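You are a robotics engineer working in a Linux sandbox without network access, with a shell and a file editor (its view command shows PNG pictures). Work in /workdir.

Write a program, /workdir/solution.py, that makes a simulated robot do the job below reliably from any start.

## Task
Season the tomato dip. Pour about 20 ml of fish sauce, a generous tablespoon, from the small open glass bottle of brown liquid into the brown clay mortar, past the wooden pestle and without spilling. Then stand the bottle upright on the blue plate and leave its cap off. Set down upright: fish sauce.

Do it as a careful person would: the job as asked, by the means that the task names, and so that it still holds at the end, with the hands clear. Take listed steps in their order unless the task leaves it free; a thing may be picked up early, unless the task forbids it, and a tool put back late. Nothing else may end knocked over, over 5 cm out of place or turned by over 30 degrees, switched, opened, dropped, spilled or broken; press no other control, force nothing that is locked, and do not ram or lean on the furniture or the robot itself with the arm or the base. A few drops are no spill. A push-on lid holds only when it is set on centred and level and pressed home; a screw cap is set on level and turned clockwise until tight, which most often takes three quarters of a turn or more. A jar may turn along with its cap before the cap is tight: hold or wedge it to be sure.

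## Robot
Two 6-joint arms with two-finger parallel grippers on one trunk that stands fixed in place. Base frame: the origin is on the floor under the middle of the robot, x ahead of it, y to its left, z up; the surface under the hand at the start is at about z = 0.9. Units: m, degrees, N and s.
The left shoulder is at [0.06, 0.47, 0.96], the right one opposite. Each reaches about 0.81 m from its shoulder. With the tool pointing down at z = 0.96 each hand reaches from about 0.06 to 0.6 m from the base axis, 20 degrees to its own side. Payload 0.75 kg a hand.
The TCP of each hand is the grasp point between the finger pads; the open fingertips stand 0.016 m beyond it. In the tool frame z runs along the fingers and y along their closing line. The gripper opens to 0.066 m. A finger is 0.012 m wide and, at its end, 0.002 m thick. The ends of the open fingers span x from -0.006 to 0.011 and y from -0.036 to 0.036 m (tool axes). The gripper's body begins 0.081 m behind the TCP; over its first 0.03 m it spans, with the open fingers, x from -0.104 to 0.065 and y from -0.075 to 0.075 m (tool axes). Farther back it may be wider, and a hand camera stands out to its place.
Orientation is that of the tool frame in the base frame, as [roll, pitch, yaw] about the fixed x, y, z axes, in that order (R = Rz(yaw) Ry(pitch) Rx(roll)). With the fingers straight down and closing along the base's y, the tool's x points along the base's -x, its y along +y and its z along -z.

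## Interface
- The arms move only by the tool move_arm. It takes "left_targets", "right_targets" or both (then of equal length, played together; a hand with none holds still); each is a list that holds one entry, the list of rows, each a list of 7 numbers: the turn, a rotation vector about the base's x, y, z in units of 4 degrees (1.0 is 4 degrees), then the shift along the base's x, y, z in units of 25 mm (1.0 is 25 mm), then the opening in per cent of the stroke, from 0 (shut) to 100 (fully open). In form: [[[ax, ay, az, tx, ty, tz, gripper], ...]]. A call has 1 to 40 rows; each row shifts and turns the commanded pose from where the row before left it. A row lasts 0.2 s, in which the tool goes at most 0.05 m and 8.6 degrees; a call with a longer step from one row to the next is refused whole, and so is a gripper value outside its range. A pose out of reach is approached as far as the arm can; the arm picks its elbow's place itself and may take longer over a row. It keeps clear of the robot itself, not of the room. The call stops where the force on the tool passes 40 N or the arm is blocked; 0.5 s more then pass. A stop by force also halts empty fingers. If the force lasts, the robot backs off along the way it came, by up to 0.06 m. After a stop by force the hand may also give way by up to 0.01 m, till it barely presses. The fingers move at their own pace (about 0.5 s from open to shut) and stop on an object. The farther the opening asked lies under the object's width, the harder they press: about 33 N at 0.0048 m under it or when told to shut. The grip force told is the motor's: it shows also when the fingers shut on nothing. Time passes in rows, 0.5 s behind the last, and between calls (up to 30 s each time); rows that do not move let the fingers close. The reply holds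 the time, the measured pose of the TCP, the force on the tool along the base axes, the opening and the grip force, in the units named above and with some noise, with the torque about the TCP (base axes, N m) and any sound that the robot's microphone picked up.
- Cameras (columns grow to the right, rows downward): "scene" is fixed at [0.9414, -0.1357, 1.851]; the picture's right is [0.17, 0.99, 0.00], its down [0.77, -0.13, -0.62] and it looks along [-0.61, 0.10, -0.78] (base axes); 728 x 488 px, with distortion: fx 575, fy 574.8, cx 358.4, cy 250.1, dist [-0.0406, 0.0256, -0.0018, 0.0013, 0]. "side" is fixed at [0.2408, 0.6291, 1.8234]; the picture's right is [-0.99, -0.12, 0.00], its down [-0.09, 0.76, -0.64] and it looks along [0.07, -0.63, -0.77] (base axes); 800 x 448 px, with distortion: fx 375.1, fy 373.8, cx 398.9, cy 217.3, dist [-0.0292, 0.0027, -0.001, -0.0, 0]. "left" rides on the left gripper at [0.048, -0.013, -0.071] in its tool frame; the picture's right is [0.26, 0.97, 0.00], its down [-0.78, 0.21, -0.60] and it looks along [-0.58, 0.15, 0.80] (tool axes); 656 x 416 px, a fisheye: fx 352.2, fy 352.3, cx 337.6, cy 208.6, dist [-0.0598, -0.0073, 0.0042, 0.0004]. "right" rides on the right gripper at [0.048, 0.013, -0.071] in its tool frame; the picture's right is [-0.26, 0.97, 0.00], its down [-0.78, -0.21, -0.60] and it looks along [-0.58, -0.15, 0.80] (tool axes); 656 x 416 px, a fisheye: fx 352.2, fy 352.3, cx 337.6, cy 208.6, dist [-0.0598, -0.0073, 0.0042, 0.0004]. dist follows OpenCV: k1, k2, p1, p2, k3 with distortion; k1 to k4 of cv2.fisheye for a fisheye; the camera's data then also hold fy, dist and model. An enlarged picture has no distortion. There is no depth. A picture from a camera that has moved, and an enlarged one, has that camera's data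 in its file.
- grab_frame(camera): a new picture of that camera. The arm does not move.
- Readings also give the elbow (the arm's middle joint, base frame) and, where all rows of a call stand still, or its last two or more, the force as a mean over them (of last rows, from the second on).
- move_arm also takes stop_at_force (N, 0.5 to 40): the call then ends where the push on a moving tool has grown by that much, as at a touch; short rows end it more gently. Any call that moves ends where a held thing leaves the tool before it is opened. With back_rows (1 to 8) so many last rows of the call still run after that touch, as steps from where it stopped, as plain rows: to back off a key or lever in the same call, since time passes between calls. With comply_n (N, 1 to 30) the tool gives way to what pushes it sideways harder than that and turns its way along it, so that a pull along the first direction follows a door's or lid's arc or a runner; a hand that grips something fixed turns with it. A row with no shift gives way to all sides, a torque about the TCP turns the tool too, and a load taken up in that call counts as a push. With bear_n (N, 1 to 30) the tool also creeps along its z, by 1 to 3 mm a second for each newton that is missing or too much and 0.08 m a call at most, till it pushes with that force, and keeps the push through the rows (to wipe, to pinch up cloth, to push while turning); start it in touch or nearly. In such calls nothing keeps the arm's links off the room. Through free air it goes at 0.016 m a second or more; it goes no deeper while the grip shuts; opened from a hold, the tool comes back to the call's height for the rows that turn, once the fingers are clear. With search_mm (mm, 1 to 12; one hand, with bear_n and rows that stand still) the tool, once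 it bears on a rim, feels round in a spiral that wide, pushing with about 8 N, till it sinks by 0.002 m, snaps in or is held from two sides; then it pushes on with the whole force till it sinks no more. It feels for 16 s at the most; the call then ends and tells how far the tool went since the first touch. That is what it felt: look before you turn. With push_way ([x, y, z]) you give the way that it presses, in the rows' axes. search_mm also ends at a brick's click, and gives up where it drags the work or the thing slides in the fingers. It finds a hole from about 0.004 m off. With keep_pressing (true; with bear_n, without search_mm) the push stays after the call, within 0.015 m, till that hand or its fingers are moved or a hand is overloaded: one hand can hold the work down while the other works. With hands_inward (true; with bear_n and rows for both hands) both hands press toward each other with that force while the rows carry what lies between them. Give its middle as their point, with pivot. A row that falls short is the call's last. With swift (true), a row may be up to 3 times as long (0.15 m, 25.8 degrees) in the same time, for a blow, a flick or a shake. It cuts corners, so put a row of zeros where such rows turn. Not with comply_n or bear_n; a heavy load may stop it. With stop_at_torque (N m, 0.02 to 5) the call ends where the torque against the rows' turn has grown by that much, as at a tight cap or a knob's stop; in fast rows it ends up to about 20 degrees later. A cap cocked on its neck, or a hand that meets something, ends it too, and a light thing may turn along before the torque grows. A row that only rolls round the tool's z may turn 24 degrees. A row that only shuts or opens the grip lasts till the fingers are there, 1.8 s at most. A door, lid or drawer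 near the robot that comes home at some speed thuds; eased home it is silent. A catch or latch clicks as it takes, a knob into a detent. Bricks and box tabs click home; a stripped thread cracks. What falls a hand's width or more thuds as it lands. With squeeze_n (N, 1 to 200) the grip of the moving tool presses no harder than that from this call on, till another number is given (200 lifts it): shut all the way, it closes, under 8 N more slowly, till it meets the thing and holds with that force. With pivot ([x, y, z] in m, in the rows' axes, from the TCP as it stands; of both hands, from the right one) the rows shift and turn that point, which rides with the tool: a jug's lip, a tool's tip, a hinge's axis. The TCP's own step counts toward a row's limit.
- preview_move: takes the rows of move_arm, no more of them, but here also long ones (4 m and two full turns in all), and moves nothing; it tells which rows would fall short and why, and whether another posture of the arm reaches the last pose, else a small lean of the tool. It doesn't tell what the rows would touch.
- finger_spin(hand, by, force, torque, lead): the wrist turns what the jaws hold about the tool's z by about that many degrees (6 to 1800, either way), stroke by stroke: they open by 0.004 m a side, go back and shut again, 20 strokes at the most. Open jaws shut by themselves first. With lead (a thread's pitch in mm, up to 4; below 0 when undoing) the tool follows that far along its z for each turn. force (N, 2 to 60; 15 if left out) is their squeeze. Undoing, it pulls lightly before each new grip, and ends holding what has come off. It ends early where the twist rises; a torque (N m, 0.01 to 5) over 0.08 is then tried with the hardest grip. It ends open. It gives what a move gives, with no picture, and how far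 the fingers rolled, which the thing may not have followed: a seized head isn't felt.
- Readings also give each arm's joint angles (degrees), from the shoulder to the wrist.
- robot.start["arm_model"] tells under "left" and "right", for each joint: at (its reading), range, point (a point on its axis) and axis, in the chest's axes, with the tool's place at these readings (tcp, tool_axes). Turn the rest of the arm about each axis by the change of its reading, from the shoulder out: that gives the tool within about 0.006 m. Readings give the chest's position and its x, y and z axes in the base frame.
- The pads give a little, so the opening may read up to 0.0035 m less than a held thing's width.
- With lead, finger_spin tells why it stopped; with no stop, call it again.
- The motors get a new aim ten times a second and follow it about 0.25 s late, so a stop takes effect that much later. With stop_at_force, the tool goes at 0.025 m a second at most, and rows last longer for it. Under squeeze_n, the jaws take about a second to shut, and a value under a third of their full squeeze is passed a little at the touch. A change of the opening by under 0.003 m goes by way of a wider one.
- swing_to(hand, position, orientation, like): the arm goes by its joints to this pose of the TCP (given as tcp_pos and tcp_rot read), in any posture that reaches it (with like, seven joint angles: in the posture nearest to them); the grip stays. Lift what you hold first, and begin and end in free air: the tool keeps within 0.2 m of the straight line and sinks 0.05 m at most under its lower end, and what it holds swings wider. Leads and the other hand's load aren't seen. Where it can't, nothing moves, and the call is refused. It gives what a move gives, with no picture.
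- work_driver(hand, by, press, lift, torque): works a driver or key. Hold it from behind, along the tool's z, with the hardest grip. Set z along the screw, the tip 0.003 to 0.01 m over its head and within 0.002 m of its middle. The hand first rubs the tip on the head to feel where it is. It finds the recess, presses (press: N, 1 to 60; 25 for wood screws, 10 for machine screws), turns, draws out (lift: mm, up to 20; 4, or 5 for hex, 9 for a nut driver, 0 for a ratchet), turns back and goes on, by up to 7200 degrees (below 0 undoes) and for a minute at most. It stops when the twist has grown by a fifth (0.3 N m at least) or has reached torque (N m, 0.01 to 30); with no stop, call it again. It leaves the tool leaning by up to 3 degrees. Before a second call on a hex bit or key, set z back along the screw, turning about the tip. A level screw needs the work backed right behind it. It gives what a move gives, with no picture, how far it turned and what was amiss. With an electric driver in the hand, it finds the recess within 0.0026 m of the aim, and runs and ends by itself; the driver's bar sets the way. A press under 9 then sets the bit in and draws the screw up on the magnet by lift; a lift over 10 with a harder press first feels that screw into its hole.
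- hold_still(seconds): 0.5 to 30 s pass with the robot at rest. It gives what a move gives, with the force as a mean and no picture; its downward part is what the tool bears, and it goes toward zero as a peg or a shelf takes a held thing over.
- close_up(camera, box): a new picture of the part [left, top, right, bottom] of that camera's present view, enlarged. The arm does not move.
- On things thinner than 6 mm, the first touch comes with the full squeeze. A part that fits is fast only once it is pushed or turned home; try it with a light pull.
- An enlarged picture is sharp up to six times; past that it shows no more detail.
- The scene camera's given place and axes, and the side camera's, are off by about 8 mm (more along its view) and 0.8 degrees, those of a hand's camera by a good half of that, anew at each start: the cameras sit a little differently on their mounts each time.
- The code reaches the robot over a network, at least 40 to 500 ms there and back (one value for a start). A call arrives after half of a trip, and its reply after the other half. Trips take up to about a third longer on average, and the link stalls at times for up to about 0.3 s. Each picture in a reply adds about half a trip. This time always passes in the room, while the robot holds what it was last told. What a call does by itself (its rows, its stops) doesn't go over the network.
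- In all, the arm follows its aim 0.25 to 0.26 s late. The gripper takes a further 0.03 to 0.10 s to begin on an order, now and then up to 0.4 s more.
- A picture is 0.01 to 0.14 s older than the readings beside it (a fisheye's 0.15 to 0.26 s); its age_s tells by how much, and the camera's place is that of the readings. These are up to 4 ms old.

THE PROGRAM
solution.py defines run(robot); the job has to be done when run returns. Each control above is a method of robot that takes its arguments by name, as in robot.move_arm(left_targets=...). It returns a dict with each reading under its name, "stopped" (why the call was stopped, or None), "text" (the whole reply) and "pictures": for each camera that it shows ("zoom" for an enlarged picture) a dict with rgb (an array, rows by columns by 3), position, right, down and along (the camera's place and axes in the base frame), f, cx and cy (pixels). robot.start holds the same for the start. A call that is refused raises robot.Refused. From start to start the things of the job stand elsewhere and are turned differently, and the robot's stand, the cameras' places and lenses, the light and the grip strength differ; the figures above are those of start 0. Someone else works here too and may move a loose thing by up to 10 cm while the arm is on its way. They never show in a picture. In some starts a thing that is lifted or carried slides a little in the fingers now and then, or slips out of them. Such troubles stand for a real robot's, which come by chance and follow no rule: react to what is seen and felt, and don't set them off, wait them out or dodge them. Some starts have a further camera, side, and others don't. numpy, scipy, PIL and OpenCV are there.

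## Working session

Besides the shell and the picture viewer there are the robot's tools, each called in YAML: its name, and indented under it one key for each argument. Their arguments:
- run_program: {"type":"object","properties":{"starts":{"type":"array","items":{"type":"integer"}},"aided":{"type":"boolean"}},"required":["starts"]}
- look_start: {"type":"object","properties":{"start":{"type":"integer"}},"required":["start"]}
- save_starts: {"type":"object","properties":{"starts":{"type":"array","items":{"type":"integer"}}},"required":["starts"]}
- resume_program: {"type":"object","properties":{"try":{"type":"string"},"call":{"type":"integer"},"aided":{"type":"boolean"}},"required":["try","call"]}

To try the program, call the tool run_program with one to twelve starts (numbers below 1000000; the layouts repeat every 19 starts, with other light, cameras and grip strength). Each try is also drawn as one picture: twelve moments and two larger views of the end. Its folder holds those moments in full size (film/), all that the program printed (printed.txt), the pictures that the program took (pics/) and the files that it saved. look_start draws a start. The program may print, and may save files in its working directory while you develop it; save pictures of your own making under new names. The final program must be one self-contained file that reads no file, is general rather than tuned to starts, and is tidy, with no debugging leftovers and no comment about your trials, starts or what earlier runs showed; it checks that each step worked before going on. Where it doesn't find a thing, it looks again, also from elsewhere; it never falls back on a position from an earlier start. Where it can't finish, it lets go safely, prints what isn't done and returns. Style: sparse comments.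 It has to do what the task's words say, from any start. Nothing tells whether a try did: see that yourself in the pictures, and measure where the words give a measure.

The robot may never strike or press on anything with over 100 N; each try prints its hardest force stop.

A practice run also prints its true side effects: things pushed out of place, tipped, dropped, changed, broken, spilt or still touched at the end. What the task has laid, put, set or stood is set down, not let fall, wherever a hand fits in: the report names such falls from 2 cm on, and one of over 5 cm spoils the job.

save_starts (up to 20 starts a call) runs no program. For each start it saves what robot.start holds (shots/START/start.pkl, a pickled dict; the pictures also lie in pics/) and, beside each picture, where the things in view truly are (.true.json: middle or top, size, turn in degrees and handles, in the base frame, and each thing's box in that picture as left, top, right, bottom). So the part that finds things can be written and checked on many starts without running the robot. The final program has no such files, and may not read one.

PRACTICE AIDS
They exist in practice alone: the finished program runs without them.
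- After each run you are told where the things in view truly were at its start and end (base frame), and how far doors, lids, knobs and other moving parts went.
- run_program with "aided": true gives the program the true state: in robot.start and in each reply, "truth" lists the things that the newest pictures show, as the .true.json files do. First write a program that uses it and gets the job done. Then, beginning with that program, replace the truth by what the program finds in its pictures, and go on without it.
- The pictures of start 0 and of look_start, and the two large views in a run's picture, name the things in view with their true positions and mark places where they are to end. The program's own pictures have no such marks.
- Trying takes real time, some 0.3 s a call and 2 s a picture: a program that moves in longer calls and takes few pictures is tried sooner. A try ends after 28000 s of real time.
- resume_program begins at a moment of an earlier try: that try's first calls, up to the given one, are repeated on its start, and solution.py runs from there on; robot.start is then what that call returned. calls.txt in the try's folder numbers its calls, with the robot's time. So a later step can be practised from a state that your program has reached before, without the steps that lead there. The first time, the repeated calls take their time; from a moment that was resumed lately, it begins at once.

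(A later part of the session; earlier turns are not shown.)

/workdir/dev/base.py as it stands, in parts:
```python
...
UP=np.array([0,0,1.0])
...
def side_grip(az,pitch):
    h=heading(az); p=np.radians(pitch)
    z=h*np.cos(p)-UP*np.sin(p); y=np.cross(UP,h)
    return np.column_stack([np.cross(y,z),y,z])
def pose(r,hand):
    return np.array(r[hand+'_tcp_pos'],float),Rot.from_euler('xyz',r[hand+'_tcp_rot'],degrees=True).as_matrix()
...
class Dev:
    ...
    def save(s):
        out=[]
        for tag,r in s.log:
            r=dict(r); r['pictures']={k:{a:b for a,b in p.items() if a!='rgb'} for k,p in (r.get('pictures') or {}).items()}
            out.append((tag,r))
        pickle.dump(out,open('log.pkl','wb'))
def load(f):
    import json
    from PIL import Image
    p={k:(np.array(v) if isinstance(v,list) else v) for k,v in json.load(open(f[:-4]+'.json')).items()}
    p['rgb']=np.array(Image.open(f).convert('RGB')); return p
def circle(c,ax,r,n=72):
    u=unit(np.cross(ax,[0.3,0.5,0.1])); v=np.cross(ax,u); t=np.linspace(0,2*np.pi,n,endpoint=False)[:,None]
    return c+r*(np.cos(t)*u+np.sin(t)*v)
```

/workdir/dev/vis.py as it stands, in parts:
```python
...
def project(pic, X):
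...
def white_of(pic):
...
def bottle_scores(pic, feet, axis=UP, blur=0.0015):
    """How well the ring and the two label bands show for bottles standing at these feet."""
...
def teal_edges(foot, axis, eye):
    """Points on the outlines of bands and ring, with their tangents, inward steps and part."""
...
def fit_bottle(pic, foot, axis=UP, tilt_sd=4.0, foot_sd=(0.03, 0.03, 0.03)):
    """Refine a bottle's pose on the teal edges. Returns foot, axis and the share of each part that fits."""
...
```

```bash
cd /workdir; ls; ls dev runs; cat dev/base.py dev/kin.py
```

```text
dev
pics
runs
shots
solution.py
start0
dev:
base.py
e1.py
e2.py
e3.py
e4.py
kin.py
mont.py
t.py
t2.py
vis.py
vis2.py

runs:
002_start10
002_start17
002_start4
003_start17
004_start17
005_start17
006_start21
006_start22
006_start23
import numpy as np, cv2, pickle, time
from scipy.spatial.transform import Rotation as Rot
UP=np.array([0,0,1.0])
def unit(v): 
    v=np.asarray(v,float); return v/np.linalg.norm(v)
def turn(axis,deg): return Rot.from_rotvec(np.radians(deg)*unit(axis)).as_matrix()
def heading(az): return np.array([np.cos(np.radians(az)),np.sin(np.radians(az)),0.0])
def side_grip(az,pitch):
    h=heading(az); p=np.radians(pitch)
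    z=h*np.cos(p)-UP*np.sin(p); y=np.cross(UP,h)
    return np.column_stack([np.cross(y,z),y,z])
def pose(r,hand):
    return np.array(r[hand+'_tcp_pos'],float),Rot.from_euler('xyz',r[hand+'_tcp_rot'],degrees=True).as_matrix()
def truth(r,name):
    for t in r.get('truth',[]) or []:
        if name in t['name']: return t
def project(p,X):
    d=np.atleast_2d(X)-p['position']
    x,y,z=d@p['right'],d@p['down'],d@p['along']
    k=p.get('dist')
    if p.get('model')=='fisheye':
        r=np.hypot(x,y)+1e-12; t=np.arctan2(r,z)
        s=t*(1+k[0]*t**2+k[1]*t**4+k[2]*t**6+k[3]*t**8)/r
        a,b=x*s,y*s
    else:
        a,b=x/z,y/z
        if k is not None:
            r2=a*a+b*b; g=1+k[0]*r2+k[1]*r2**2+k[4]*r2**3
            a,b=a*g+2*k[2]*a*b+k[3]*(r2+2*a*a),b*g+k[2]*(r2+2*b*b)+2*k[3]*a*b
    return np.column_stack([p['cx']+p['f']*a,p['cy']+p.get('fy',p['f'])*b])
class Dev:
    def __init__(s,robot):
        s.robot=robot; s.r=robot.start; s.grip={'left':100,'right':100}; s.log=[]
    def note(s,tag,r):
        if 'left_tcp_pos' in r: s.r=r
        s.log.append((tag,r)); return r
    def show(s,tag,hand):
        r=s.r
        print(tag,'t',r['time_s'],r[hand+'_tcp_pos'],r[hand+'_tcp_rot'],'q',r[hand+'_joint angles'],'F',r[hand+'_wrist_force'],'w',r[hand+'_width'],r[hand+'_grasp_force'],r['stopped'],list(r.get('pictures',{})))
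    def rows(s,hand,rows,tag='',**kw):
        r=s.note(tag,s.robot.move_arm(**{hand+'_targets':[[list(map(float,x)) for x in rows]]},**kw)); s.show(tag,hand); return r
    def go(s,hand,p=None,R=None,v=0.02,w=5,tag='',**kw):
        p0,R0=pose(s.r,hand)
        dp=np.zeros(3) if p is None else p-p0
        dr=np.zeros(3) if R is None else np.degrees(Rot.from_matrix(R@R0.T).as_rotvec())
        n=int(min(40,max(1,np.ceil(np.linalg.norm(dp)/v),np.ceil(np.linalg.norm(dr)/w))))
        return s.rows(hand,[[*(dr/n/4),*(dp/n/0.025),s.grip[hand]]]*n,tag,**kw)
    def zoom(s,cam,c,half,tag=''):
        if cam in('left','right'):
            p=dict(s.robot.start['pictures'][cam]); p0,R0=pose(s.robot.start,cam); p1,R1=pose(s.r,cam)
            M=R1@R0.T
            p['position']=p1+M@(p['position']-p0)
            for k in('right','down','along'): p[k]=M@p[k]
        else: p=s.robot.start['pictures'][cam]
        u,v=project(p,c)[0]; h=p['f']*half/np.linalg.norm(c-p['position'])
        H,W=p['rgb'].shape[:2]
        box=[int(max(0,u-h)),int(max(0,v-h)),int(min(W,u+h)),int(min(H,v+h))]
        return s.note(tag,s.robot.close_up(camera=cam,box=box))
    def frame(s,cam,tag=''): return s.note(tag,s.robot.grab_frame(camera=cam))
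    def save(s):
        out=[]
        for tag,r in s.log:
            r=dict(r); r['pictures']={k:{a:b for a,b in p.items() if a!='rgb'} for k,p in (r.get('pictures') or {}).items()}
            out.append((tag,r))
        pickle.dump(out,open('log.pkl','wb'))
def load(f):
    import json
    from PIL import Image
    p={k:(np.array(v) if isinstance(v,list) else v) for k,v in json.load(open(f[:-4]+'.json')).items()}
    p['rgb']=np.array(Image.open(f).convert('RGB')); return p
def circle(c,ax,r,n=72):
    u=unit(np.cross(ax,[0.3,0.5,0.1])); v=np.cross(ax,u); t=np.linspace(0,2*np.pi,n,endpoint=False)[:,None]
    return c+r*(np.cos(t)*u+np.sin(t)*v)
class Kin:
    def __init__(s,start,hand):
        m=start['arm_model'][hand]
        P=np.array(m['point'])+np.array(start['chest position']); A=np.array(m['axis'])
        tcp=np.array(m['tcp'])+np.array(start['chest position']); tz=np.array(m['tool_axes'])[:,2]
        s.sh=P[1]; s.L=[np.linalg.norm(P[3]-P[1]),np.linalg.norm(P[5]-P[3]),np.linalg.norm(tcp-P[5])]
        up=P[3]-P[1]
        s.bend=np.degrees(np.arcsin(np.hypot(up[0],up[1])/s.L[0]))*np.sign(up[0])-m['at'][1]
        s.sg=np.sign(A[0][2]); s.range=np.array(m['range'])
    def ik(s,p,R,branch):
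        w=p-s.L[2]*R[:,2]-s.sh
        az=np.degrees(np.arctan2(w[1],w[0])); d=np.linalg.norm(w); a,b=s.L[:2]
        if d>a+b-1e-3: return None
        up=np.degrees(np.arccos(w[2]/d)-np.arccos((a*a+d*d-b*b)/(2*a*d)))
        el=180-np.degrees(np.arccos((a*a+b*b-d*d)/(2*a*b)))
        F=turn(UP,az)@turn([0,1,0],up+el)
        M=F.T@R
        q5=branch*np.arccos(np.clip(M[2,2],-1,1))
        q4=np.arctan2(branch*M[1,2],branch*M[0,2]); q6=np.arctan2(branch*M[2,1],-branch*M[2,0])
        return np.array([s.sg*az,up-s.bend,0,el+s.bend,s.sg*np.degrees(q4),np.degrees(q5),s.sg*np.degrees(q6)])
```

```bash
cd /workdir; cat dev/vis.py dev/vis2.py; cat dev/mont.py; nproc; free -g
```

```text
COUNTER = 0.9
BODY_R, BORE_R, NECK_R, RING_R = 0.026, 0.024, 0.011, 0.0138
BANDS = ((0.0292, 0.034), (0.090, 0.095))
LABEL_TOP, RING_Z, MOUTH_Z = 0.097, 0.155, 0.173


def sample(img, uv, outside=0.0):
    flat = np.nan_to_num(uv, nan=-9).clip(-9, 9999).astype(np.float32).reshape(-1, 2)
    pad = -len(flat) % 1024
    grid = np.pad(flat, ((0, pad), (0, 0))).reshape(-1, 1024, 2)
    out = cv2.remap(img, grid, None, cv2.INTER_LINEAR, borderValue=(outside,) * 4)
    return out.reshape(-1, *img.shape[2:])[:len(flat)].reshape(uv.shape[:-1] + img.shape[2:])


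def project(pic, X):
    d = np.asarray(X) - pic['position']
    x, y, z = d @ pic['right'], d @ pic['down'], d @ pic['along']
    k = pic.get('dist')
    if pic.get('model') == 'fisheye':
        r = np.hypot(x, y) + 1e-9
        t = np.minimum(np.arctan2(r, z), 1.5)
        t2 = t * t
        s = t * (1 + t2 * (k[0] + t2 * (k[1] + t2 * (k[2] + t2 * k[3])))) / r
        a, b = x * s, y * s
    else:
        z = np.maximum(z, 1e-3)
        a, b = x / z, y / z
        if k is not None:
            r2 = np.minimum(a * a + b * b, 3)
            g = 1 + r2 * (k[0] + r2 * (k[1] + r2 * k[4]))
            a, b = (a * g + 2 * k[2] * a * b + k[3] * (r2 + 2 * a * a),
                    b * g + k[2] * (r2 + 2 * b * b) + 2 * k[3] * a * b)
    return np.stack([pic['cx'] + pic['f'] * a, pic['cy'] + pic.get('fy', pic['f']) * b], -1)


def white_of(pic):
    px = pic['rgb'][::4, ::4].reshape(-1, 3).astype(float)
    top, low = px.max(1), px.min(1)
    grey = px[(top < 250) & (low > 90) & (top - low < 0.25 * top)]
    if len(grey) < 50:
        return np.ones(3)
    return np.median(grey / grey.mean(1, keepdims=True), 0)


def colours(pic, blur=0.7):
    rgb = pic['rgb'].astype(np.float32) / np.float32(pic['white'])
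    return cv2.split(cv2.GaussianBlur(rgb, (0, 0), blur))


def tealness(pic):
    if 'teal' not in pic:
        r, g, b = colours(pic)
        t = (g - r - 1.5 * np.maximum(b - g - 0.6 * (g - r), 0) - 1.2 * np.maximum(g - b, 0)) / (g + 25)
        pic['teal'] = np.clip(t / 0.35, 0, 1).astype(np.float32)
    return pic['teal']


def facing(foot, axis, eye):
    """Unit vectors across the bottle, toward the eye and sideways, and the half angle in view."""
    d = eye - foot
    d = d - (d * axis).sum(-1, keepdims=True) * axis
    n = np.linalg.norm(d, axis=-1, keepdims=True) + 1e-9
    return d / n, np.cross(axis, d / n), np.arccos(np.minimum(BODY_R / n, 0.9))


def bottle_scores(pic, feet, axis=UP, blur=0.0015):
    """How well the ring and the two label bands show for bottles standing at these feet."""
    px_per_m = pic['f'] / np.median(np.linalg.norm(feet + 0.1 * axis - pic['position'], axis=1))
    teal = cv2.GaussianBlur(tealness(pic), (0, 0), max(0.4, blur * px_per_m))
    out = []
    for F in np.array_split(feet, len(feet) // 5000 + 1):
        u, v, half = (a[:, None] for a in facing(F, axis, pic['position']))

        def at(angle, r, z):
            return sample(teal, project(pic, F[:, None] + r * (np.cos(angle) * u + np.sin(angle) * v) + z * axis))

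        arc = half * np.linspace(-0.75, 0.75, 7)[:, None]
        parts = []
        for lo, hi in BANDS:
            z = (lo + hi) / 2
            parts.append(at(arc, BODY_R, z) - np.maximum(at(arc, BODY_R, z + 0.008), at(arc, BODY_R, z - 0.008)))
        arc = np.linspace(0, 2 * np.pi, 10, endpoint=False)[:, None]
        parts.append(at(arc, RING_R - 0.0012, RING_Z) - np.maximum(
            at(arc, RING_R + 0.005, RING_Z - 0.005 * np.cos(arc) * np.sign(pic['position'] @ axis - F[0] @ axis - RING_Z)),
            at(arc[:1], 0, RING_Z)))
        out.append(np.stack([np.sqrt(np.maximum(p, 0)).mean(1) for p in parts], 1))
    return np.concatenate(out)


def teal_edges(foot, axis, eye):
    """Points on the outlines of bands and ring, with their tangents, inward steps and part."""
    u, v, half = facing(foot, axis, eye)
    rows = []
    for part, (lo, hi) in enumerate(BANDS):
        for a in half * np.linspace(-0.85, 0.85, 15):
            out, along = np.cos(a) * u + np.sin(a) * v, np.cos(a) * v - np.sin(a) * u
            rows += [(BODY_R * out + lo * axis, along, axis, part), (BODY_R * out + hi * axis, along, -axis, part)]
        for a in (-half[0], half[0]):
            out = np.cos(a) * u + np.sin(a) * v
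            rows += [(BODY_R * out + z * axis, axis, -out, part) for z in np.linspace(lo, hi, 5)[1:4]]
    above = np.sign((eye - foot) @ axis - RING_Z)
    for a in np.linspace(0, 2 * np.pi, 28, endpoint=False):
        out, along = np.cos(a) * u + np.sin(a) * v, np.cos(a) * v - np.sin(a) * u
        z = RING_Z - 0.0007 * above * np.clip(3 * np.cos(a), -1, 1)
        rows.append((RING_R * out + z * axis, along, -out, 2))
    return (np.array(c) for c in zip(*rows))


def fit_bottle(pic, foot, axis=UP, tilt_sd=4.0, foot_sd=(0.03, 0.03, 0.03)):
    """Refine a bottle's pose on the teal edges. Returns foot, axis and the share of each part that fits."""
    teal, foot0, axis0 = tealness(pic), foot, axis
    for reach in (0.005, 0.004, 0.003, 0.002, 0.0015, 0.001, 0.001, 0.001):
        P, tangent, inward, part = teal_edges(foot, axis, pic['position'])
        X = foot + P
        uv = project(pic, X)
        scale = pic['f'] / np.linalg.norm(X - pic['position'], axis=1)
        n = (project(pic, X + 1e-4 * tangent) - uv)[:, ::-1] * [1, -1]
        n *= np.sign((n * (project(pic, X + 1e-4 * inward) - uv)).sum(1, keepdims=True))
        n /= np.linalg.norm(n, axis=1, keepdims=True) + 1e-12
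        span, gap = np.maximum(reach * scale, 2.0), np.clip(0.0006 * scale, 1.0, 3.0)
        s = np.linspace(-1, 1, 41)
        line = uv[:, None] + (span[:, None] * s)[..., None] * n[:, None]
        step = (gap[:, None] * n)[:, None]
        rise = np.nan_to_num(sample(teal, line + step, np.nan) - sample(teal, line - step, np.nan))
        best = (rise * (1 - 0.4 * s * s)).argmax(1)
        strength = rise[np.arange(len(X)), best]
        peak = np.maximum(rise - 0.7 * strength[:, None], 0) * (np.abs(s - s[best, None]) * span[:, None] < 2 * gap[:, None])
        off = span * (peak * s).sum(1) / (peak.sum(1) + 1e-9)
        e1, e2, _ = facing(foot, axis, pic['position'])
        moves = [np.broadcast_to(e, P.shape) for e in np.eye(3)] + [np.cross(e, P) for e in (e1, e2)]
        J = np.stack([((project(pic, X + 1e-5 * m) - uv) * n).sum(1) / 1e-5 for m in moves], 1)
        lean = np.cross(axis, axis0)
        prior = np.array([*(foot0 - foot), lean @ e1, lean @ e2])
        hold = 1 / np.array([*foot_sd, np.radians(tilt_sd), np.radians(tilt_sd)]) ** 2
        sd, x = np.maximum(0.0003 * scale, 0.6), np.zeros(5)
        for _ in range(4):
            w = np.clip(strength / 0.3, 0, 1) ** 2 / (1 + ((off - J @ x) / (0.4 * span)) ** 2) / sd ** 2
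            x = np.linalg.solve(J.T @ (w[:, None] * J) + np.diag(hold), J.T @ (w * off) + hold * prior)
        foot, axis = foot + x[:3], Rot.from_rotvec(x[3] * e1 + x[4] * e2).apply(axis)
    good = (strength > 0.15) & (np.abs(off - J @ x) < np.maximum(0.0006 * scale, 1.0))
    return foot, axis, np.array([good[part == k].mean() for k in range(3)])


def sauce_level(pic, foot, axis):
    """Height of the sauce along the bottle's axis, from its far edge as seen through the shoulder."""
    r, g, b = colours(pic, 1.0)
    red = (r - g) / (r + g + 10)
    u, v, _ = facing(foot, axis, pic['position'])
    a = np.radians(np.linspace(-32, 32, 33))[:, None]
    out = BORE_R * (-np.cos(a) * u + np.sin(a) * v)
    levels = np.arange(0.03, 0.09, 0.0001)
    X = foot + out + (levels[:, None] - out @ UP / (axis @ UP))[..., None] * axis
    ray = pic['position'] - X
    flat = ray - (ray @ axis)[..., None] * axis
    rise = (ray @ axis) / np.linalg.norm(flat, axis=-1) * np.sqrt(
        4 * BODY_R ** 2 - 4 * (out @ v) ** 2) * (BORE_R + BODY_R) / (2 * BODY_R)
    clear = (X - foot) @ axis + rise > LABEL_TOP + 0.0015
    strip = np.where(clear, sample(red, project(pic, X), np.nan), np.nan)
    seen = np.isfinite(strip).sum(1) >= 8
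    if seen.sum() < 60:
        return None
    profile, levels = np.nanmedian(strip[seen], 1), levels[seen]
    k = 20
    mean = np.convolve(profile, np.ones(k) / k, 'valid')
    drop = mean[:-k] - mean[k:]
    i = drop.argmax()
    return levels[i + k], drop[i], levels, profile
PLATE_R, PLATE_RIM, PLATE_FLOOR = 0.134, 0.023, 0.009
MORTAR_R, MORTAR_H, MORTAR_FOOT_R = 0.106, 0.162, 0.062
PESTLE_LEAN, PESTLE_LENGTH = 28, 0.3


def box_grid(centre, span, step):
    axes = [np.arange(-round(s / step), round(s / step) + 1) * step for s in span]
    return centre + np.stack(np.meshgrid(*axes, indexing='ij'), -1).reshape(-1, 3)


def find_round(pic, mask, shade, arcs, centre, span):
    """Place on the counter where an outline of arcs (radius, height, angles from the eye) fits best.

    The mask finds the thing, the edges of shade refine it. Returns the place and the share of the outline seen.
    """
    def steps(img, feet, gap):
        u, v, _ = (a[:, None] for a in facing(feet, UP, pic['position']))
        edges = []
        for r, z, angles in arcs:
            a = np.radians(angles)[:, None]
            out, mid = np.cos(a) * u + np.sin(a) * v, feet[:, None] + z * UP
            edges.append(sample(img, project(pic, mid + (r - gap) * out), np.nan)
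                         - sample(img, project(pic, mid + (r + gap) * out), np.nan))
        return np.nan_to_num(np.hstack(edges))

    for gap, step in ((0.014, 0.008), (0.008, 0.003)):
        feet = box_grid(centre, span, step)
        centre, span = feet[np.maximum(steps(mask, feet, gap), 0).mean(1).argmax()], (0.015, 0.015, 0)
    seen = steps(mask, centre[None], 0.012)[0].clip(0, 1)
    feet = box_grid(centre, (0.012, 0.012, 0), 0.001)
    return feet[(np.abs(steps(shade, feet, 0.003)) @ seen).argmax()], seen.mean()


def find_plate(pic, centre, span):
    r, g, b = colours(pic)
    blue = b - np.maximum(g, r)
    mask = np.clip((blue / (b + 30) - 0.07) / 0.12, 0, 1)
    return find_round(pic, mask, blue, [(PLATE_R, PLATE_RIM, np.arange(0, 360, 6))], centre, span)


def find_mortar(pic, centre, span):
    r, g, b = colours(pic)
    mask = np.clip(((r - g - 1.1 * np.maximum(g - b, 0)) / (r + 20) - 0.02) / 0.07, 0, 1)
    arcs = [(MORTAR_R, MORTAR_H - 0.006, np.arange(70, 291, 5)), (MORTAR_FOOT_R, 0.004, np.arange(-60, 61, 12))]
    return find_round(pic, mask, g, arcs, centre, span)


def pestle_axis(mortar, azimuth, n):
    way = heading(azimuth) * np.sin(np.radians(PESTLE_LEAN)) + UP * np.cos(np.radians(PESTLE_LEAN))
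    return mortar + 0.025 * UP - 0.005 * heading(azimuth) + np.linspace(0.02, PESTLE_LENGTH - 0.01, n)[:, None] * way


def pestle_scores(pic, mortar, azimuths):
    """Length of lone wooden shaft that shows along each way the pestle may lean."""
    r, g, b = colours(pic)
    eye, rim = pic['position'], mortar + MORTAR_H * UP
    clay = np.percentile(sample(g, project(pic, box_grid(rim, (0.06, 0.06, 0), 0.005))), 25)
    wood = np.clip(np.minimum.reduce([(g - b) / (r + 20) / 0.07 - 1, (r - g) / (r + 20) / 0.06 - 1.5,
                                      g / (clay + 5) / 0.4 - 3.2, g / (r + 1) / 0.05 - 10]), 0, 1)
    scores = []
    for az in azimuths:
        X = pestle_axis(mortar, az, 28)
        across = np.cross(X[-1] - X[0], unit(eye - X[0]))
        on, beside = (np.mean([sample(wood, project(pic, X + s * unit(across))) for s in offsets], 0)
                      for offsets in ((-0.012, 0, 0.012), (-0.038, 0.038)))
        through = X + (eye - X) * ((rim[2] - X[:, 2]) / (eye[2] - X[:, 2]))[:, None]
        shows = (X[:, 2] > rim[2]) | (np.linalg.norm(through - rim, axis=1) < MORTAR_R - 0.015)
        scores.append(((on - 0.7 * beside - 0.3) * shows).mean() * (np.linalg.norm(across) + 0.04))
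    return np.array(scores)
import sys,glob
from PIL import Image,ImageDraw
def mont(fs,cols,out,scale=1.0,crop=None):
    ims=[Image.open(f).convert('RGB') for f in fs]
    if crop: ims=[i.crop(crop) for i in ims]
    ims=[i.resize((int(i.width*scale),int(i.height*scale)),Image.LANCZOS) for i in ims]
    w=max(i.width for i in ims);h=max(i.height for i in ims)
    m=Image.new('RGB',(w*cols,h*((len(ims)+cols-1)//cols)))
    for k,(i,f) in enumerate(zip(ims,fs)):
        ImageDraw.Draw(i).text((3,3),f.split('/')[-1][:-4],fill=(255,0,255))
        m.paste(i,(w*(k%cols),h*(k//cols)))
    m.save(out)
if __name__=='__main__':
    mont(sys.argv[3:],int(sys.argv[1]),'/workdir/pics/a.png',float(sys.argv[2]))
2
               total        used        free      shared  buff/cache   available
Mem:               3           0           3           0           0           3
Swap:              0           0           0
```

View /workdir/start0/pics/000_scene.png

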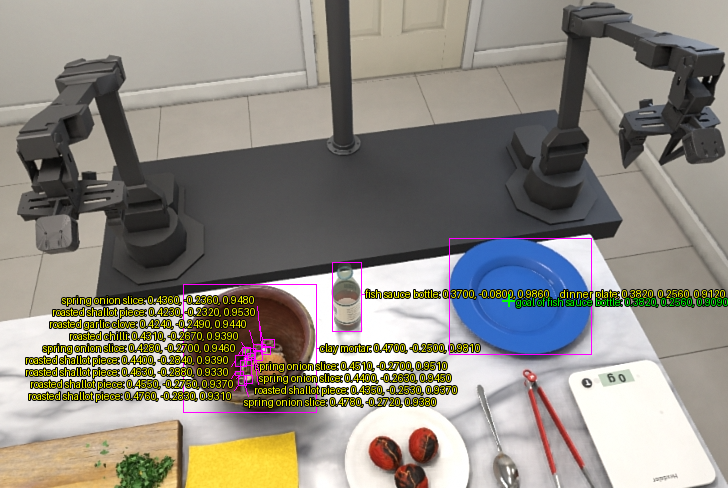

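```bash
cd /workdir; cat dev/e2.py dev/e3.py dev/e4.py; ls runs/003_start17/pics runs/004_start17/pics runs/005_start17/pics; cat shots/17/pics/000_scene.true.json | head -60; python3 -c "
import pickle
s=pickle.load(open('shots/17/start.pkl','rb'));print(s.keys());print(s['arm_model']['right']); print({k:v for k,v in s['pictures']['right'].items() if k!='rgb'})"
```

```text
def euler(R): return [float(a) for a in Rot.from_matrix(R).as_euler('xyz',degrees=True)]
def run(robot):
    d=Dev(robot); b=np.array(truth(robot.start,'bottle')['centre']); b[2]=0.9
    m=np.array(truth(robot.start,'mortar')['centre']); m[2]=1.062
    hand='right'; az=5; R=side_grip(az,12); g=b+UP*0.092; K=Kin(robot.start,hand)
    def tb(r):
        t=truth(r,'bottle'); print('   truth',t and (t['centre'],t['tilt'],t['yaw']),[k for k in (t or {}) if k not in('name','centre','size','yaw','tilt','foot_top_z')])
    p=g-heading(az)*0.12+UP*0.16
    d.note('swing',robot.swing_to(hand=hand,position=list(map(float,p)),orientation=euler(R),like=list(map(float,K.ik(p,R,-1))))); d.show('swing',hand)
    d.go(hand,g-heading(az)*0.10,R,tag='pre')
    d.go(hand,g-heading(az)*0.10,R,tag='pre2')
    d.frame(hand)
    d.go(hand,g-heading(az)*0.04,R,v=0.01,tag='near')
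    d.frame(hand)
    d.go(hand,g,R,v=0.01,tag='at')
    tb(d.frame(hand))
    d.grip[hand]=0
    d.rows(hand,[[0,0,0,0,0,0,0]]*3,'shut')
    tb(d.frame(hand))
    d.go(hand,g+UP*0.03,R,v=0.01,tag='lift')
    tb(d.zoom('scene',g+UP*0.03,0.11))
    land=m-0.05*heading(25); 
    az2=10; R0=side_grip(az2,12)
    R1=turn(R0[:,2],80)@R0
    ax=R1@(R0.T@UP)
    tcp=land+UP*0.075-ax*0.081
    d.go(hand,np.array([*g[:2],tcp[2]])-heading(az)*0.03,R,v=0.015,tag='up')
    d.go(hand,tcp+0.06*heading(az2+90),turn(R0[:,2],45)@R0,v=0.015,w=3,tag='t45')
    d.go(hand,tcp,turn(R0[:,2],64)@R0,v=0.01,w=2,tag='t64')
    for i in range(11):
        p,Rn=pose(d.r,hand)
        print('tilt read',np.degrees(np.arccos((Rn@R0.T@UP)[2])))
        tb(d.frame(hand)); d.zoom('scene',tcp+ax*0.02-UP*0.02,0.09)
        if i<10: d.rows(hand,[[*(Rn[:,2]*1/4),0,0,0,0]]*2+[[0]*7]*3,'roll')
    d.rows(hand,[[*(-Rn[:,2]*5/4),0,0,0,0]]*4,'back')
    d.go(hand,tcp+0.06*heading(az2+90),turn(R0[:,2],45)@R0,v=0.015,w=3,tag='t45')
    d.go(hand,np.array([*g[:2],tcp[2]])-heading(az)*0.03,R,v=0.015,tag='up')
    d.go(hand,g+UP*0.03,R,v=0.01,tag='lift')
    tb(d.zoom('scene',g+UP*0.03,0.11))
    d.save()
def run(robot):
    print(robot.start.keys())
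    d=Dev(robot); hand='right'; d.grip[hand]=0
    d.note('',robot.hold_still(seconds=0.5))
    R0=side_grip(10,12); R=side_grip(5,12)
    def tb(r):
        t=truth(r,'bottle'); print('   truth',t and (t['centre'],t['tilt'],t['yaw']),t and t['foot_top_z'])
    for i in range(8):
        p,Rn=pose(d.r,hand)
        d.rows(hand,[[*(Rn[:,2]*1/4),0,0,0,0]]*1+[[0]*7]*2,'roll')
        p,Rn=pose(d.r,hand)
        print('tilt read',np.degrees(np.arccos((Rn@R0.T@UP)[2])))
        tb(d.note('z',robot.close_up(camera=hand,box=[230,260,470,412])))
        d.note('z',robot.close_up(camera='scene',box=[140,205,250,300]))
    d.rows(hand,[[*(-Rn[:,2]*5/4),0,0,0,0]]*5,'back')
    d.go(hand,p+0.06*heading(100),turn(R0[:,2],45)@R0,v=0.015,w=3,tag='t45')
    d.go(hand,np.array([0.39,-0.07,1.12]),turn([0.72,-0.69,0],-15)@R,v=0.015,tag='up')
    d.note('z',robot.close_up(camera='scene',box=[240,205,340,305]))
    d.save()
def euler(R): return [float(a) for a in Rot.from_matrix(R).as_euler('xyz',degrees=True)]
def run(robot):
    d=Dev(robot); d.show=lambda *a:None
    hand='right'; R=side_grip(5,12); K=Kin(robot.start,hand)
    p=np.array([0.33,-0.12,1.15])
    d.note('swing',robot.swing_to(hand=hand,position=list(map(float,p)),orientation=euler(R),like=list(map(float,K.ik(p,R,-1)))))
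    out=[(p.copy(),R.copy(),np.array(d.r[hand+'_joint angles']),d.r['time_s'],d.r[hand+'_wrist_force'])]
    def step(dp,dr,n=1):
        nonlocal p,R
        d.rows(hand,[[*(np.array(dr)/4/n),*(np.array(dp)/0.025/n),100]]*n)
        p=p+dp; R=Rot.from_rotvec(np.radians(dr)).as_matrix()@R
        out.append((p.copy(),R.copy(),np.array(d.r[hand+'_joint angles']),d.r['time_s'],d.r[hand+'_wrist_force']))
    step(np.zeros(3),np.zeros(3),5)
    for ax in np.eye(3):
        for s in [1]*4+[-1]*5+[1]*1: step(ax*0.006*s,np.zeros(3))
        step(np.zeros(3),np.zeros(3),10)
    step(np.array([0,0.08,0]),np.zeros(3),4); step(np.zeros(3),np.zeros(3),1); step(np.zeros(3),np.zeros(3),5)
    step(np.array([0,-0.08,0]),np.zeros(3),4); step(np.zeros(3),np.zeros(3),1); step(np.zeros(3),np.zeros(3),5)
    for s in [1]*4+[-1]*4: step(np.zeros(3),R[:,2]*0.7*s)
    pickle.dump(out,open('steps.pkl','wb')); d.save()
runs/003_start17/pics:
000_left.json
000_left.png
000_right.json
000_right.png
000_scene.json
000_scene.png
000_side.json
000_side.png
005_right.json
005_right.png
007_right.json
007_right.png
008_zoom.json
008_zoom.png
009_zoom.json
009_zoom.png

runs/004_start17/pics:
000_left.json
000_left.png
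000_right.json
000_right.png
000_scene.json
000_scene.png
000_side.json
000_side.png
005_right.json
005_right.png
007_right.json
007_right.png
009_right.json
009_right.png
012_right.json
012_right.png
014_zoom.json
014_zoom.png
019_right.json
019_right.png
020_zoom.json
020_zoom.png
022_right.json
022_right.png
023_zoom.json
023_zoom.png
026_right.json
026_right.png
027_zoom.json
027_zoom.png
029_right.json
029_right.png
030_zoom.json
030_zoom.png
032_right.json
032_right.png
033_zoom.json
033_zoom.png
036_right.json
036_right.png
037_zoom.json
037_zoom.png
039_right.json
039_right.png
040_zoom.json
040_zoom.png
042_right.json
042_right.png
043_zoom.json
043_zoom.png
046_right.json
046_right.png
047_zoom.json
047_zoom.png
049_right.json
049_right.png
050_zoom.json
050_zoom.png
052_right.json
052_right.png
053_zoom.json
053_zoom.png
060_zoom.json
060_zoom.png

runs/005_start17/pics:
056_zoom.json
056_zoom.png
057_zoom.json
057_zoom.png
059_zoom.json
059_zoom.png
060_zoom.json
060_zoom.png
062_zoom.json
062_zoom.png
063_zoom.json
063_zoom.png
065_zoom.json
065_zoom.png
066_zoom.json
066_zoom.png
069_zoom.json
069_zoom.png
070_zoom.json
070_zoom.png
072_zoom.json
072_zoom.png
073_zoom.json
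073_zoom.png
075_zoom.json
075_zoom.png
076_zoom.json
076_zoom.png
078_zoom.json
078_zoom.png
079_zoom.json
079_zoom.png
085_zoom.json
085_zoom.png
{"time_s": 0.0, "things": [{"name": "fish sauce bottle", "centre": [0.422, -0.069, 0.986], "size": [0.052, 0.052, 0.173], "yaw": 64.0, "tilt": 0, "foot_top_z": [0.9, 1.073], "box": [255, 293, 288, 384]}, {"name": "clay mortar", "centre": [0.52, -0.25, 0.981], "size": [0.212, 0.212, 0.162], "yaw": -90.0, "tilt": 0, "foot_top_z": [0.9, 1.062], "box": [100, 256, 222, 374]}, {"name": "dinner plate", "centre": [0.46, 0.12, 0.912], "size": [0.27, 0.266, 0.025], "yaw": -90.0, "tilt": 0, "foot_top_z": [0.9, 0.925], "box": [240, 374, 414, 501]}, {"name": "wooden pestle", "centre": [0.579, -0.223, 1.058], "size": [0.054, 0.054, 0.299], "yaw": -168.0, "tilt": 28, "foot_top_z": [0.913, 1.203], "box": [78, 250, 168, 315]}, {"name": "roasted shallot piece", "centre": [0.498, -0.218, 0.944], "size": [0.033, 0.019, 0.012], "yaw": 56.0, "tilt": 13, "foot_top_z": [0.934, 0.954]}, {"name": "kitchen scale tare button", "centre": [0.634, 0.31, 0.919], "handles": [[0.634, 0.31, 0.921]], "moves": "slides", "axis": [0.0, 0.0, -1.0], "now": -0.0, "shut_open": [0.0, 0.002]}]}dict_keys(['stopped', 'text', 'time_s', 'left_tcp_pos', 'left_tcp_rot', 'left_wrist_force', 'left_moment', 'left_width', 'left_grasp_force', 'left_joint angles', 'left_elbow', 'right_tcp_pos', 'right_tcp_rot', 'right_wrist_force', 'right_moment', 'right_width', 'right_grasp_force', 'right_joint angles', 'right_elbow', 'chest position', 'chest axes', 'pictures', 'arm_model'])
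{'at': [0.03, -19.23, 0.0, 90.71, 0.07, 108.87, 0.15], 'range': [[-175.0, 175.0], [-104.0, 70.0], [0.0, 0.0], [2.0, 178.0], [-175.0, 175.0], [-105.0, 126.0], [-175.0, 175.0]], 'point': [[0.06, -0.47, -0.0481], [0.06, -0.47, 0.0], [0.06, -0.47, 0.0], [0.0174, -0.47, 0.3029], [0.2071, -0.4699, 0.3664], [0.3019, -0.4699, 0.3982], [0.3012, -0.4697, 0.2934]], 'axis': [[0.0, 0.0, 1.0], [-0.0006, 1.0, 0.0], [0.0, 0.0, 0.0], [-0.0006, 1.0, 0.0], [0.9482, 0.0005, 0.3177], [-0.0009, 1.0, 0.0012], [-0.0062, 0.0011, -1.0]], 'slides': [False, False, False, False, False, False, False], 'tcp': [0.3007, -0.4696, 0.1984], 'tool_axes': [[-1.0, 0.0024, 0.0054], [0.0024, 1.0, 0.0011], [-0.0054, 0.0011, -1.0]]}
{'position': array([ 0.2534, -0.4579,  1.2302]), 'right': array([2.594e-01, 9.658e-01, 1.000e-04]), 'down': array([ 0.7772, -0.2088,  0.5936]), 'along': array([ 0.5733, -0.1538, -0.8047]), 'f': 352.2, 'cx': 337.6, 'cy': 208.6, 'fy': 352.3, 'dist': array([-0.0598, -0.0073,  0.0042,  0.0004]), 'model': 'fisheye', 'age_s': 0.194}
```

```bash
cd /workdir; python3 dev/mont.py 2 1.0 runs/004_start17/pics/00{5,7,9}_right.png runs/004_start17/pics/0{12,19,52}_right.png
```

```text
(no output)
```

View /workdir/pics/a.png

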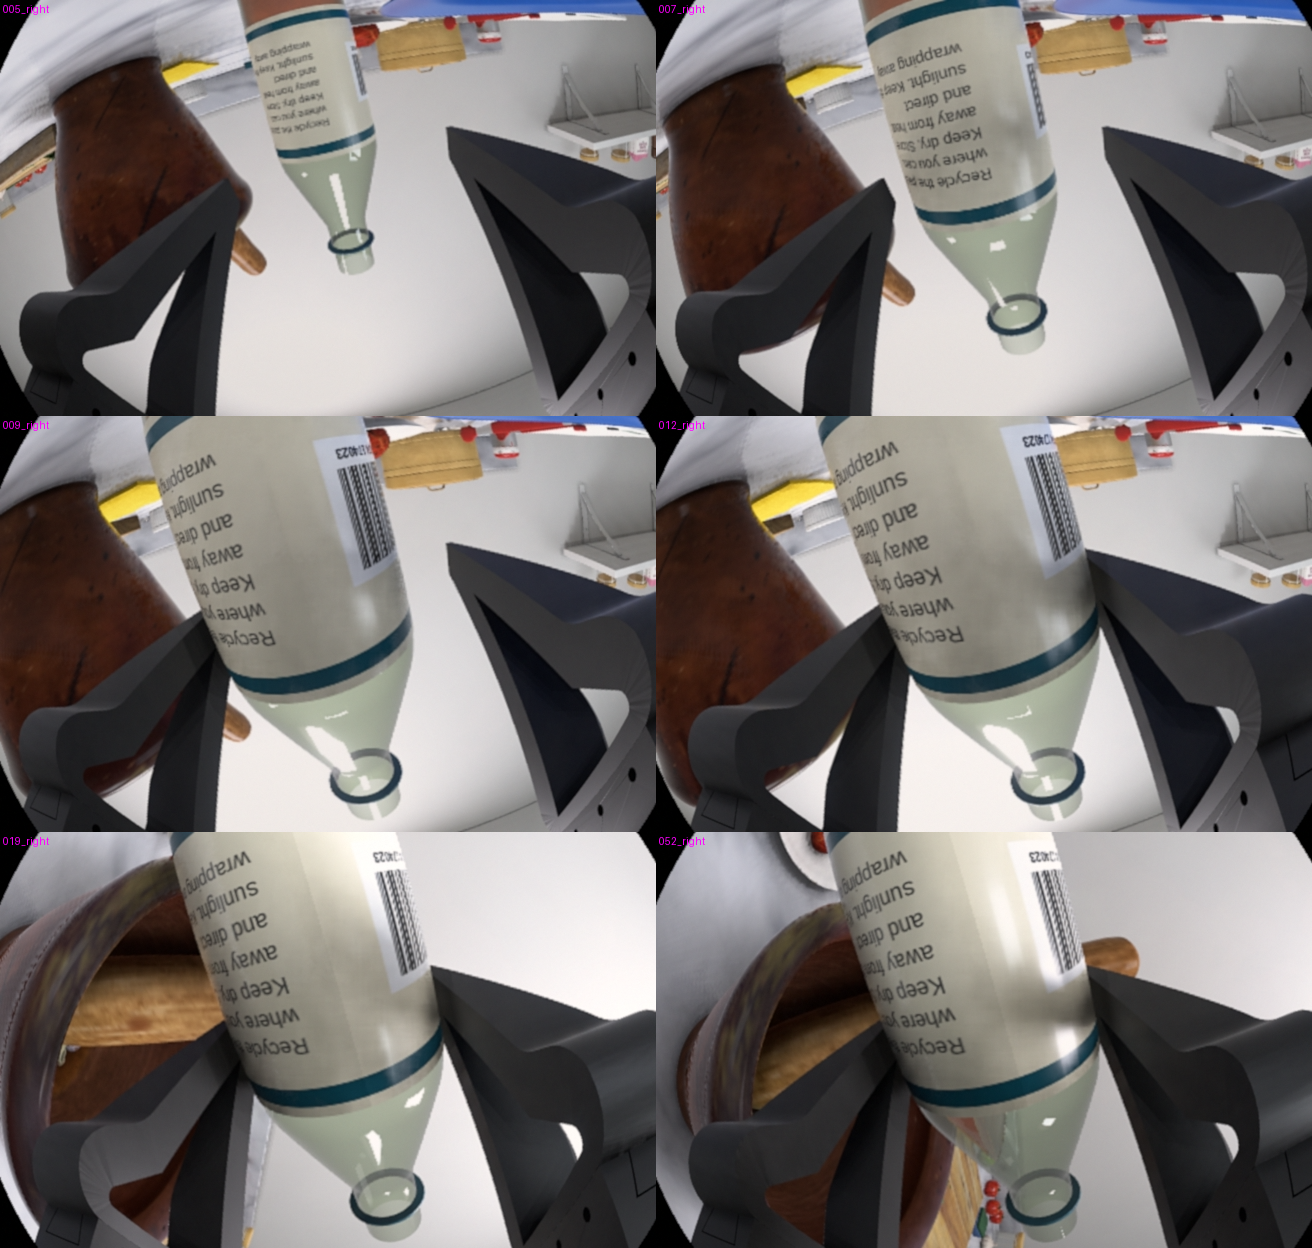

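```bash
cd /workdir; cat > dev/t3.py <<'E'
exec(open('/workdir/dev/base.py').read()); exec(open('/workdir/dev/vis.py').read())
np.set_printoptions(precision=4,suppress=True,linewidth=150)
import glob
CAM={'left':np.array([0.048,-0.013,-0.071]),'right':np.array([0.048,0.013,-0.071])}
s=pickle.load(open('shots/17/start.pkl','rb'))
p0,R0=pose(s,'right'); c0=s['pictures']['right']
A=R0.T@np.column_stack([c0['right'],c0['down'],c0['along']]); t=R0.T@(c0['position']-p0); print(A,t)
out=[]
for n in ('005','007','009','012','019','052'):
    pic=load(f'runs/004_start17/pics/{n}_right.png'); pic['white']=white_of(pic)
    R=np.column_stack([pic['right'],pic['down'],pic['along']])@A.T; p=pic['position']-R@t
    ax=R@side_grip(5,12).T@UP
    guess=np.array([0.422,-0.069,0.9]) if n<'010' else p-0.092*ax
    t0=time.time()
    from itertools import product
    g=np.array(list(product(np.arange(-.03,.031,.003),repeat=3)))+guess
    sc=bottle_scores(pic,g,ax,0.002); i=sc.sum(1).argmax()
    f,a,q=fit_bottle(pic,g[i],ax,6)
    print(n,sc[i],q,'foot',f,'axis',a,'| tool: grasp pt',R.T@(f+0.092*a-p),'axis',R.T@a,round(time.time()-t0,2))
    im=pic['rgb'].copy()
    P,_,_,_=teal_edges(f,a,pic['position'])
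    for u in project(pic,f+P): cv2.circle(im,tuple(int(x) for x in u),1,(255,0,0),-1)
    out.append(im)
from PIL import Image
Image.fromarray(np.vstack([np.hstack(out[i:i+2]) for i in (0,2)])).save('pics/a.png')
E
python3 dev/t3.py
python3 - <<'E'
import cv2,numpy as np
ims=[cv2.imread(f'/workdir/shots/{i}/pics/000_right.png') for i in range(12)]
cv2.imwrite('/workdir/pics/b.png',cv2.resize(np.vstack([np.hstack(ims[i:i+4]) for i in (0,4,8)]),None,fx=.6,fy=.6,interpolation=cv2.INTER_AREA))
E
```

```text
[[-0.2577 -0.7744 -0.5778]
 [ 0.9663 -0.2064 -0.1542]
 [ 0.0002 -0.598   0.8014]] [ 0.0477  0.0117 -0.0714]
005 [0.6752 0.706  0.2352] [0.6944 0.5833 0.4286] foot [ 0.4268 -0.0831  0.9046] axis [-0.0268 -0.0106  0.9996] | tool: grasp pt [-0.0262 -0.0151  0.0974] axis [-0.9715 -0.0147 -0.2363] 0.09
007 [0.7179 0.6912 0.3028] [0.7222 0.75   0.4643] foot [ 0.4242 -0.0802  0.905 ] axis [-0.0065 -0.0188  0.9998] | tool: grasp pt [-0.0178 -0.0098  0.0368] axis [-0.9763 -0.0259 -0.2154] 0.09
009 [0.1683 0.7126 0.2428] [0.25   0.7778 0.5   ] foot [ 0.43   -0.0794  0.9053] axis [0.0139 0.0145 0.9997] | tool: grasp pt [-0.007  -0.0097  0.0056] axis [-0.9803  0.0119 -0.1966] 0.09
012 [0.0779 0.688  0.2151] [0.2222 0.8333 0.3571] foot [ 0.4291 -0.0739  0.9057] axis [0.0032 0.0453 0.999 ] | tool: grasp pt [-0.0063 -0.0015  0.0036] axis [-0.9789  0.0401 -0.2008] 0.09
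019 [0.0657 0.7336 0.2508] [0.1389 0.8611 0.5357] foot [ 0.4806 -0.1185  1.0829] axis [ 0.0094 -0.8848  0.466 ] | tool: grasp pt [-0.0062 -0.0015  0.0034] axis [-0.9741  0.0091 -0.2263] 0.09
052 [0.0623 0.6943 0.2575] [0.1389 0.7778 0.6071] foot [ 0.4841 -0.1118  1.1119] axis [-0.0556 -0.9866  0.1533] | tool: grasp pt [-0.0063 -0.0014  0.0034] axis [-0.973   0.0104 -0.2303] 0.1
```

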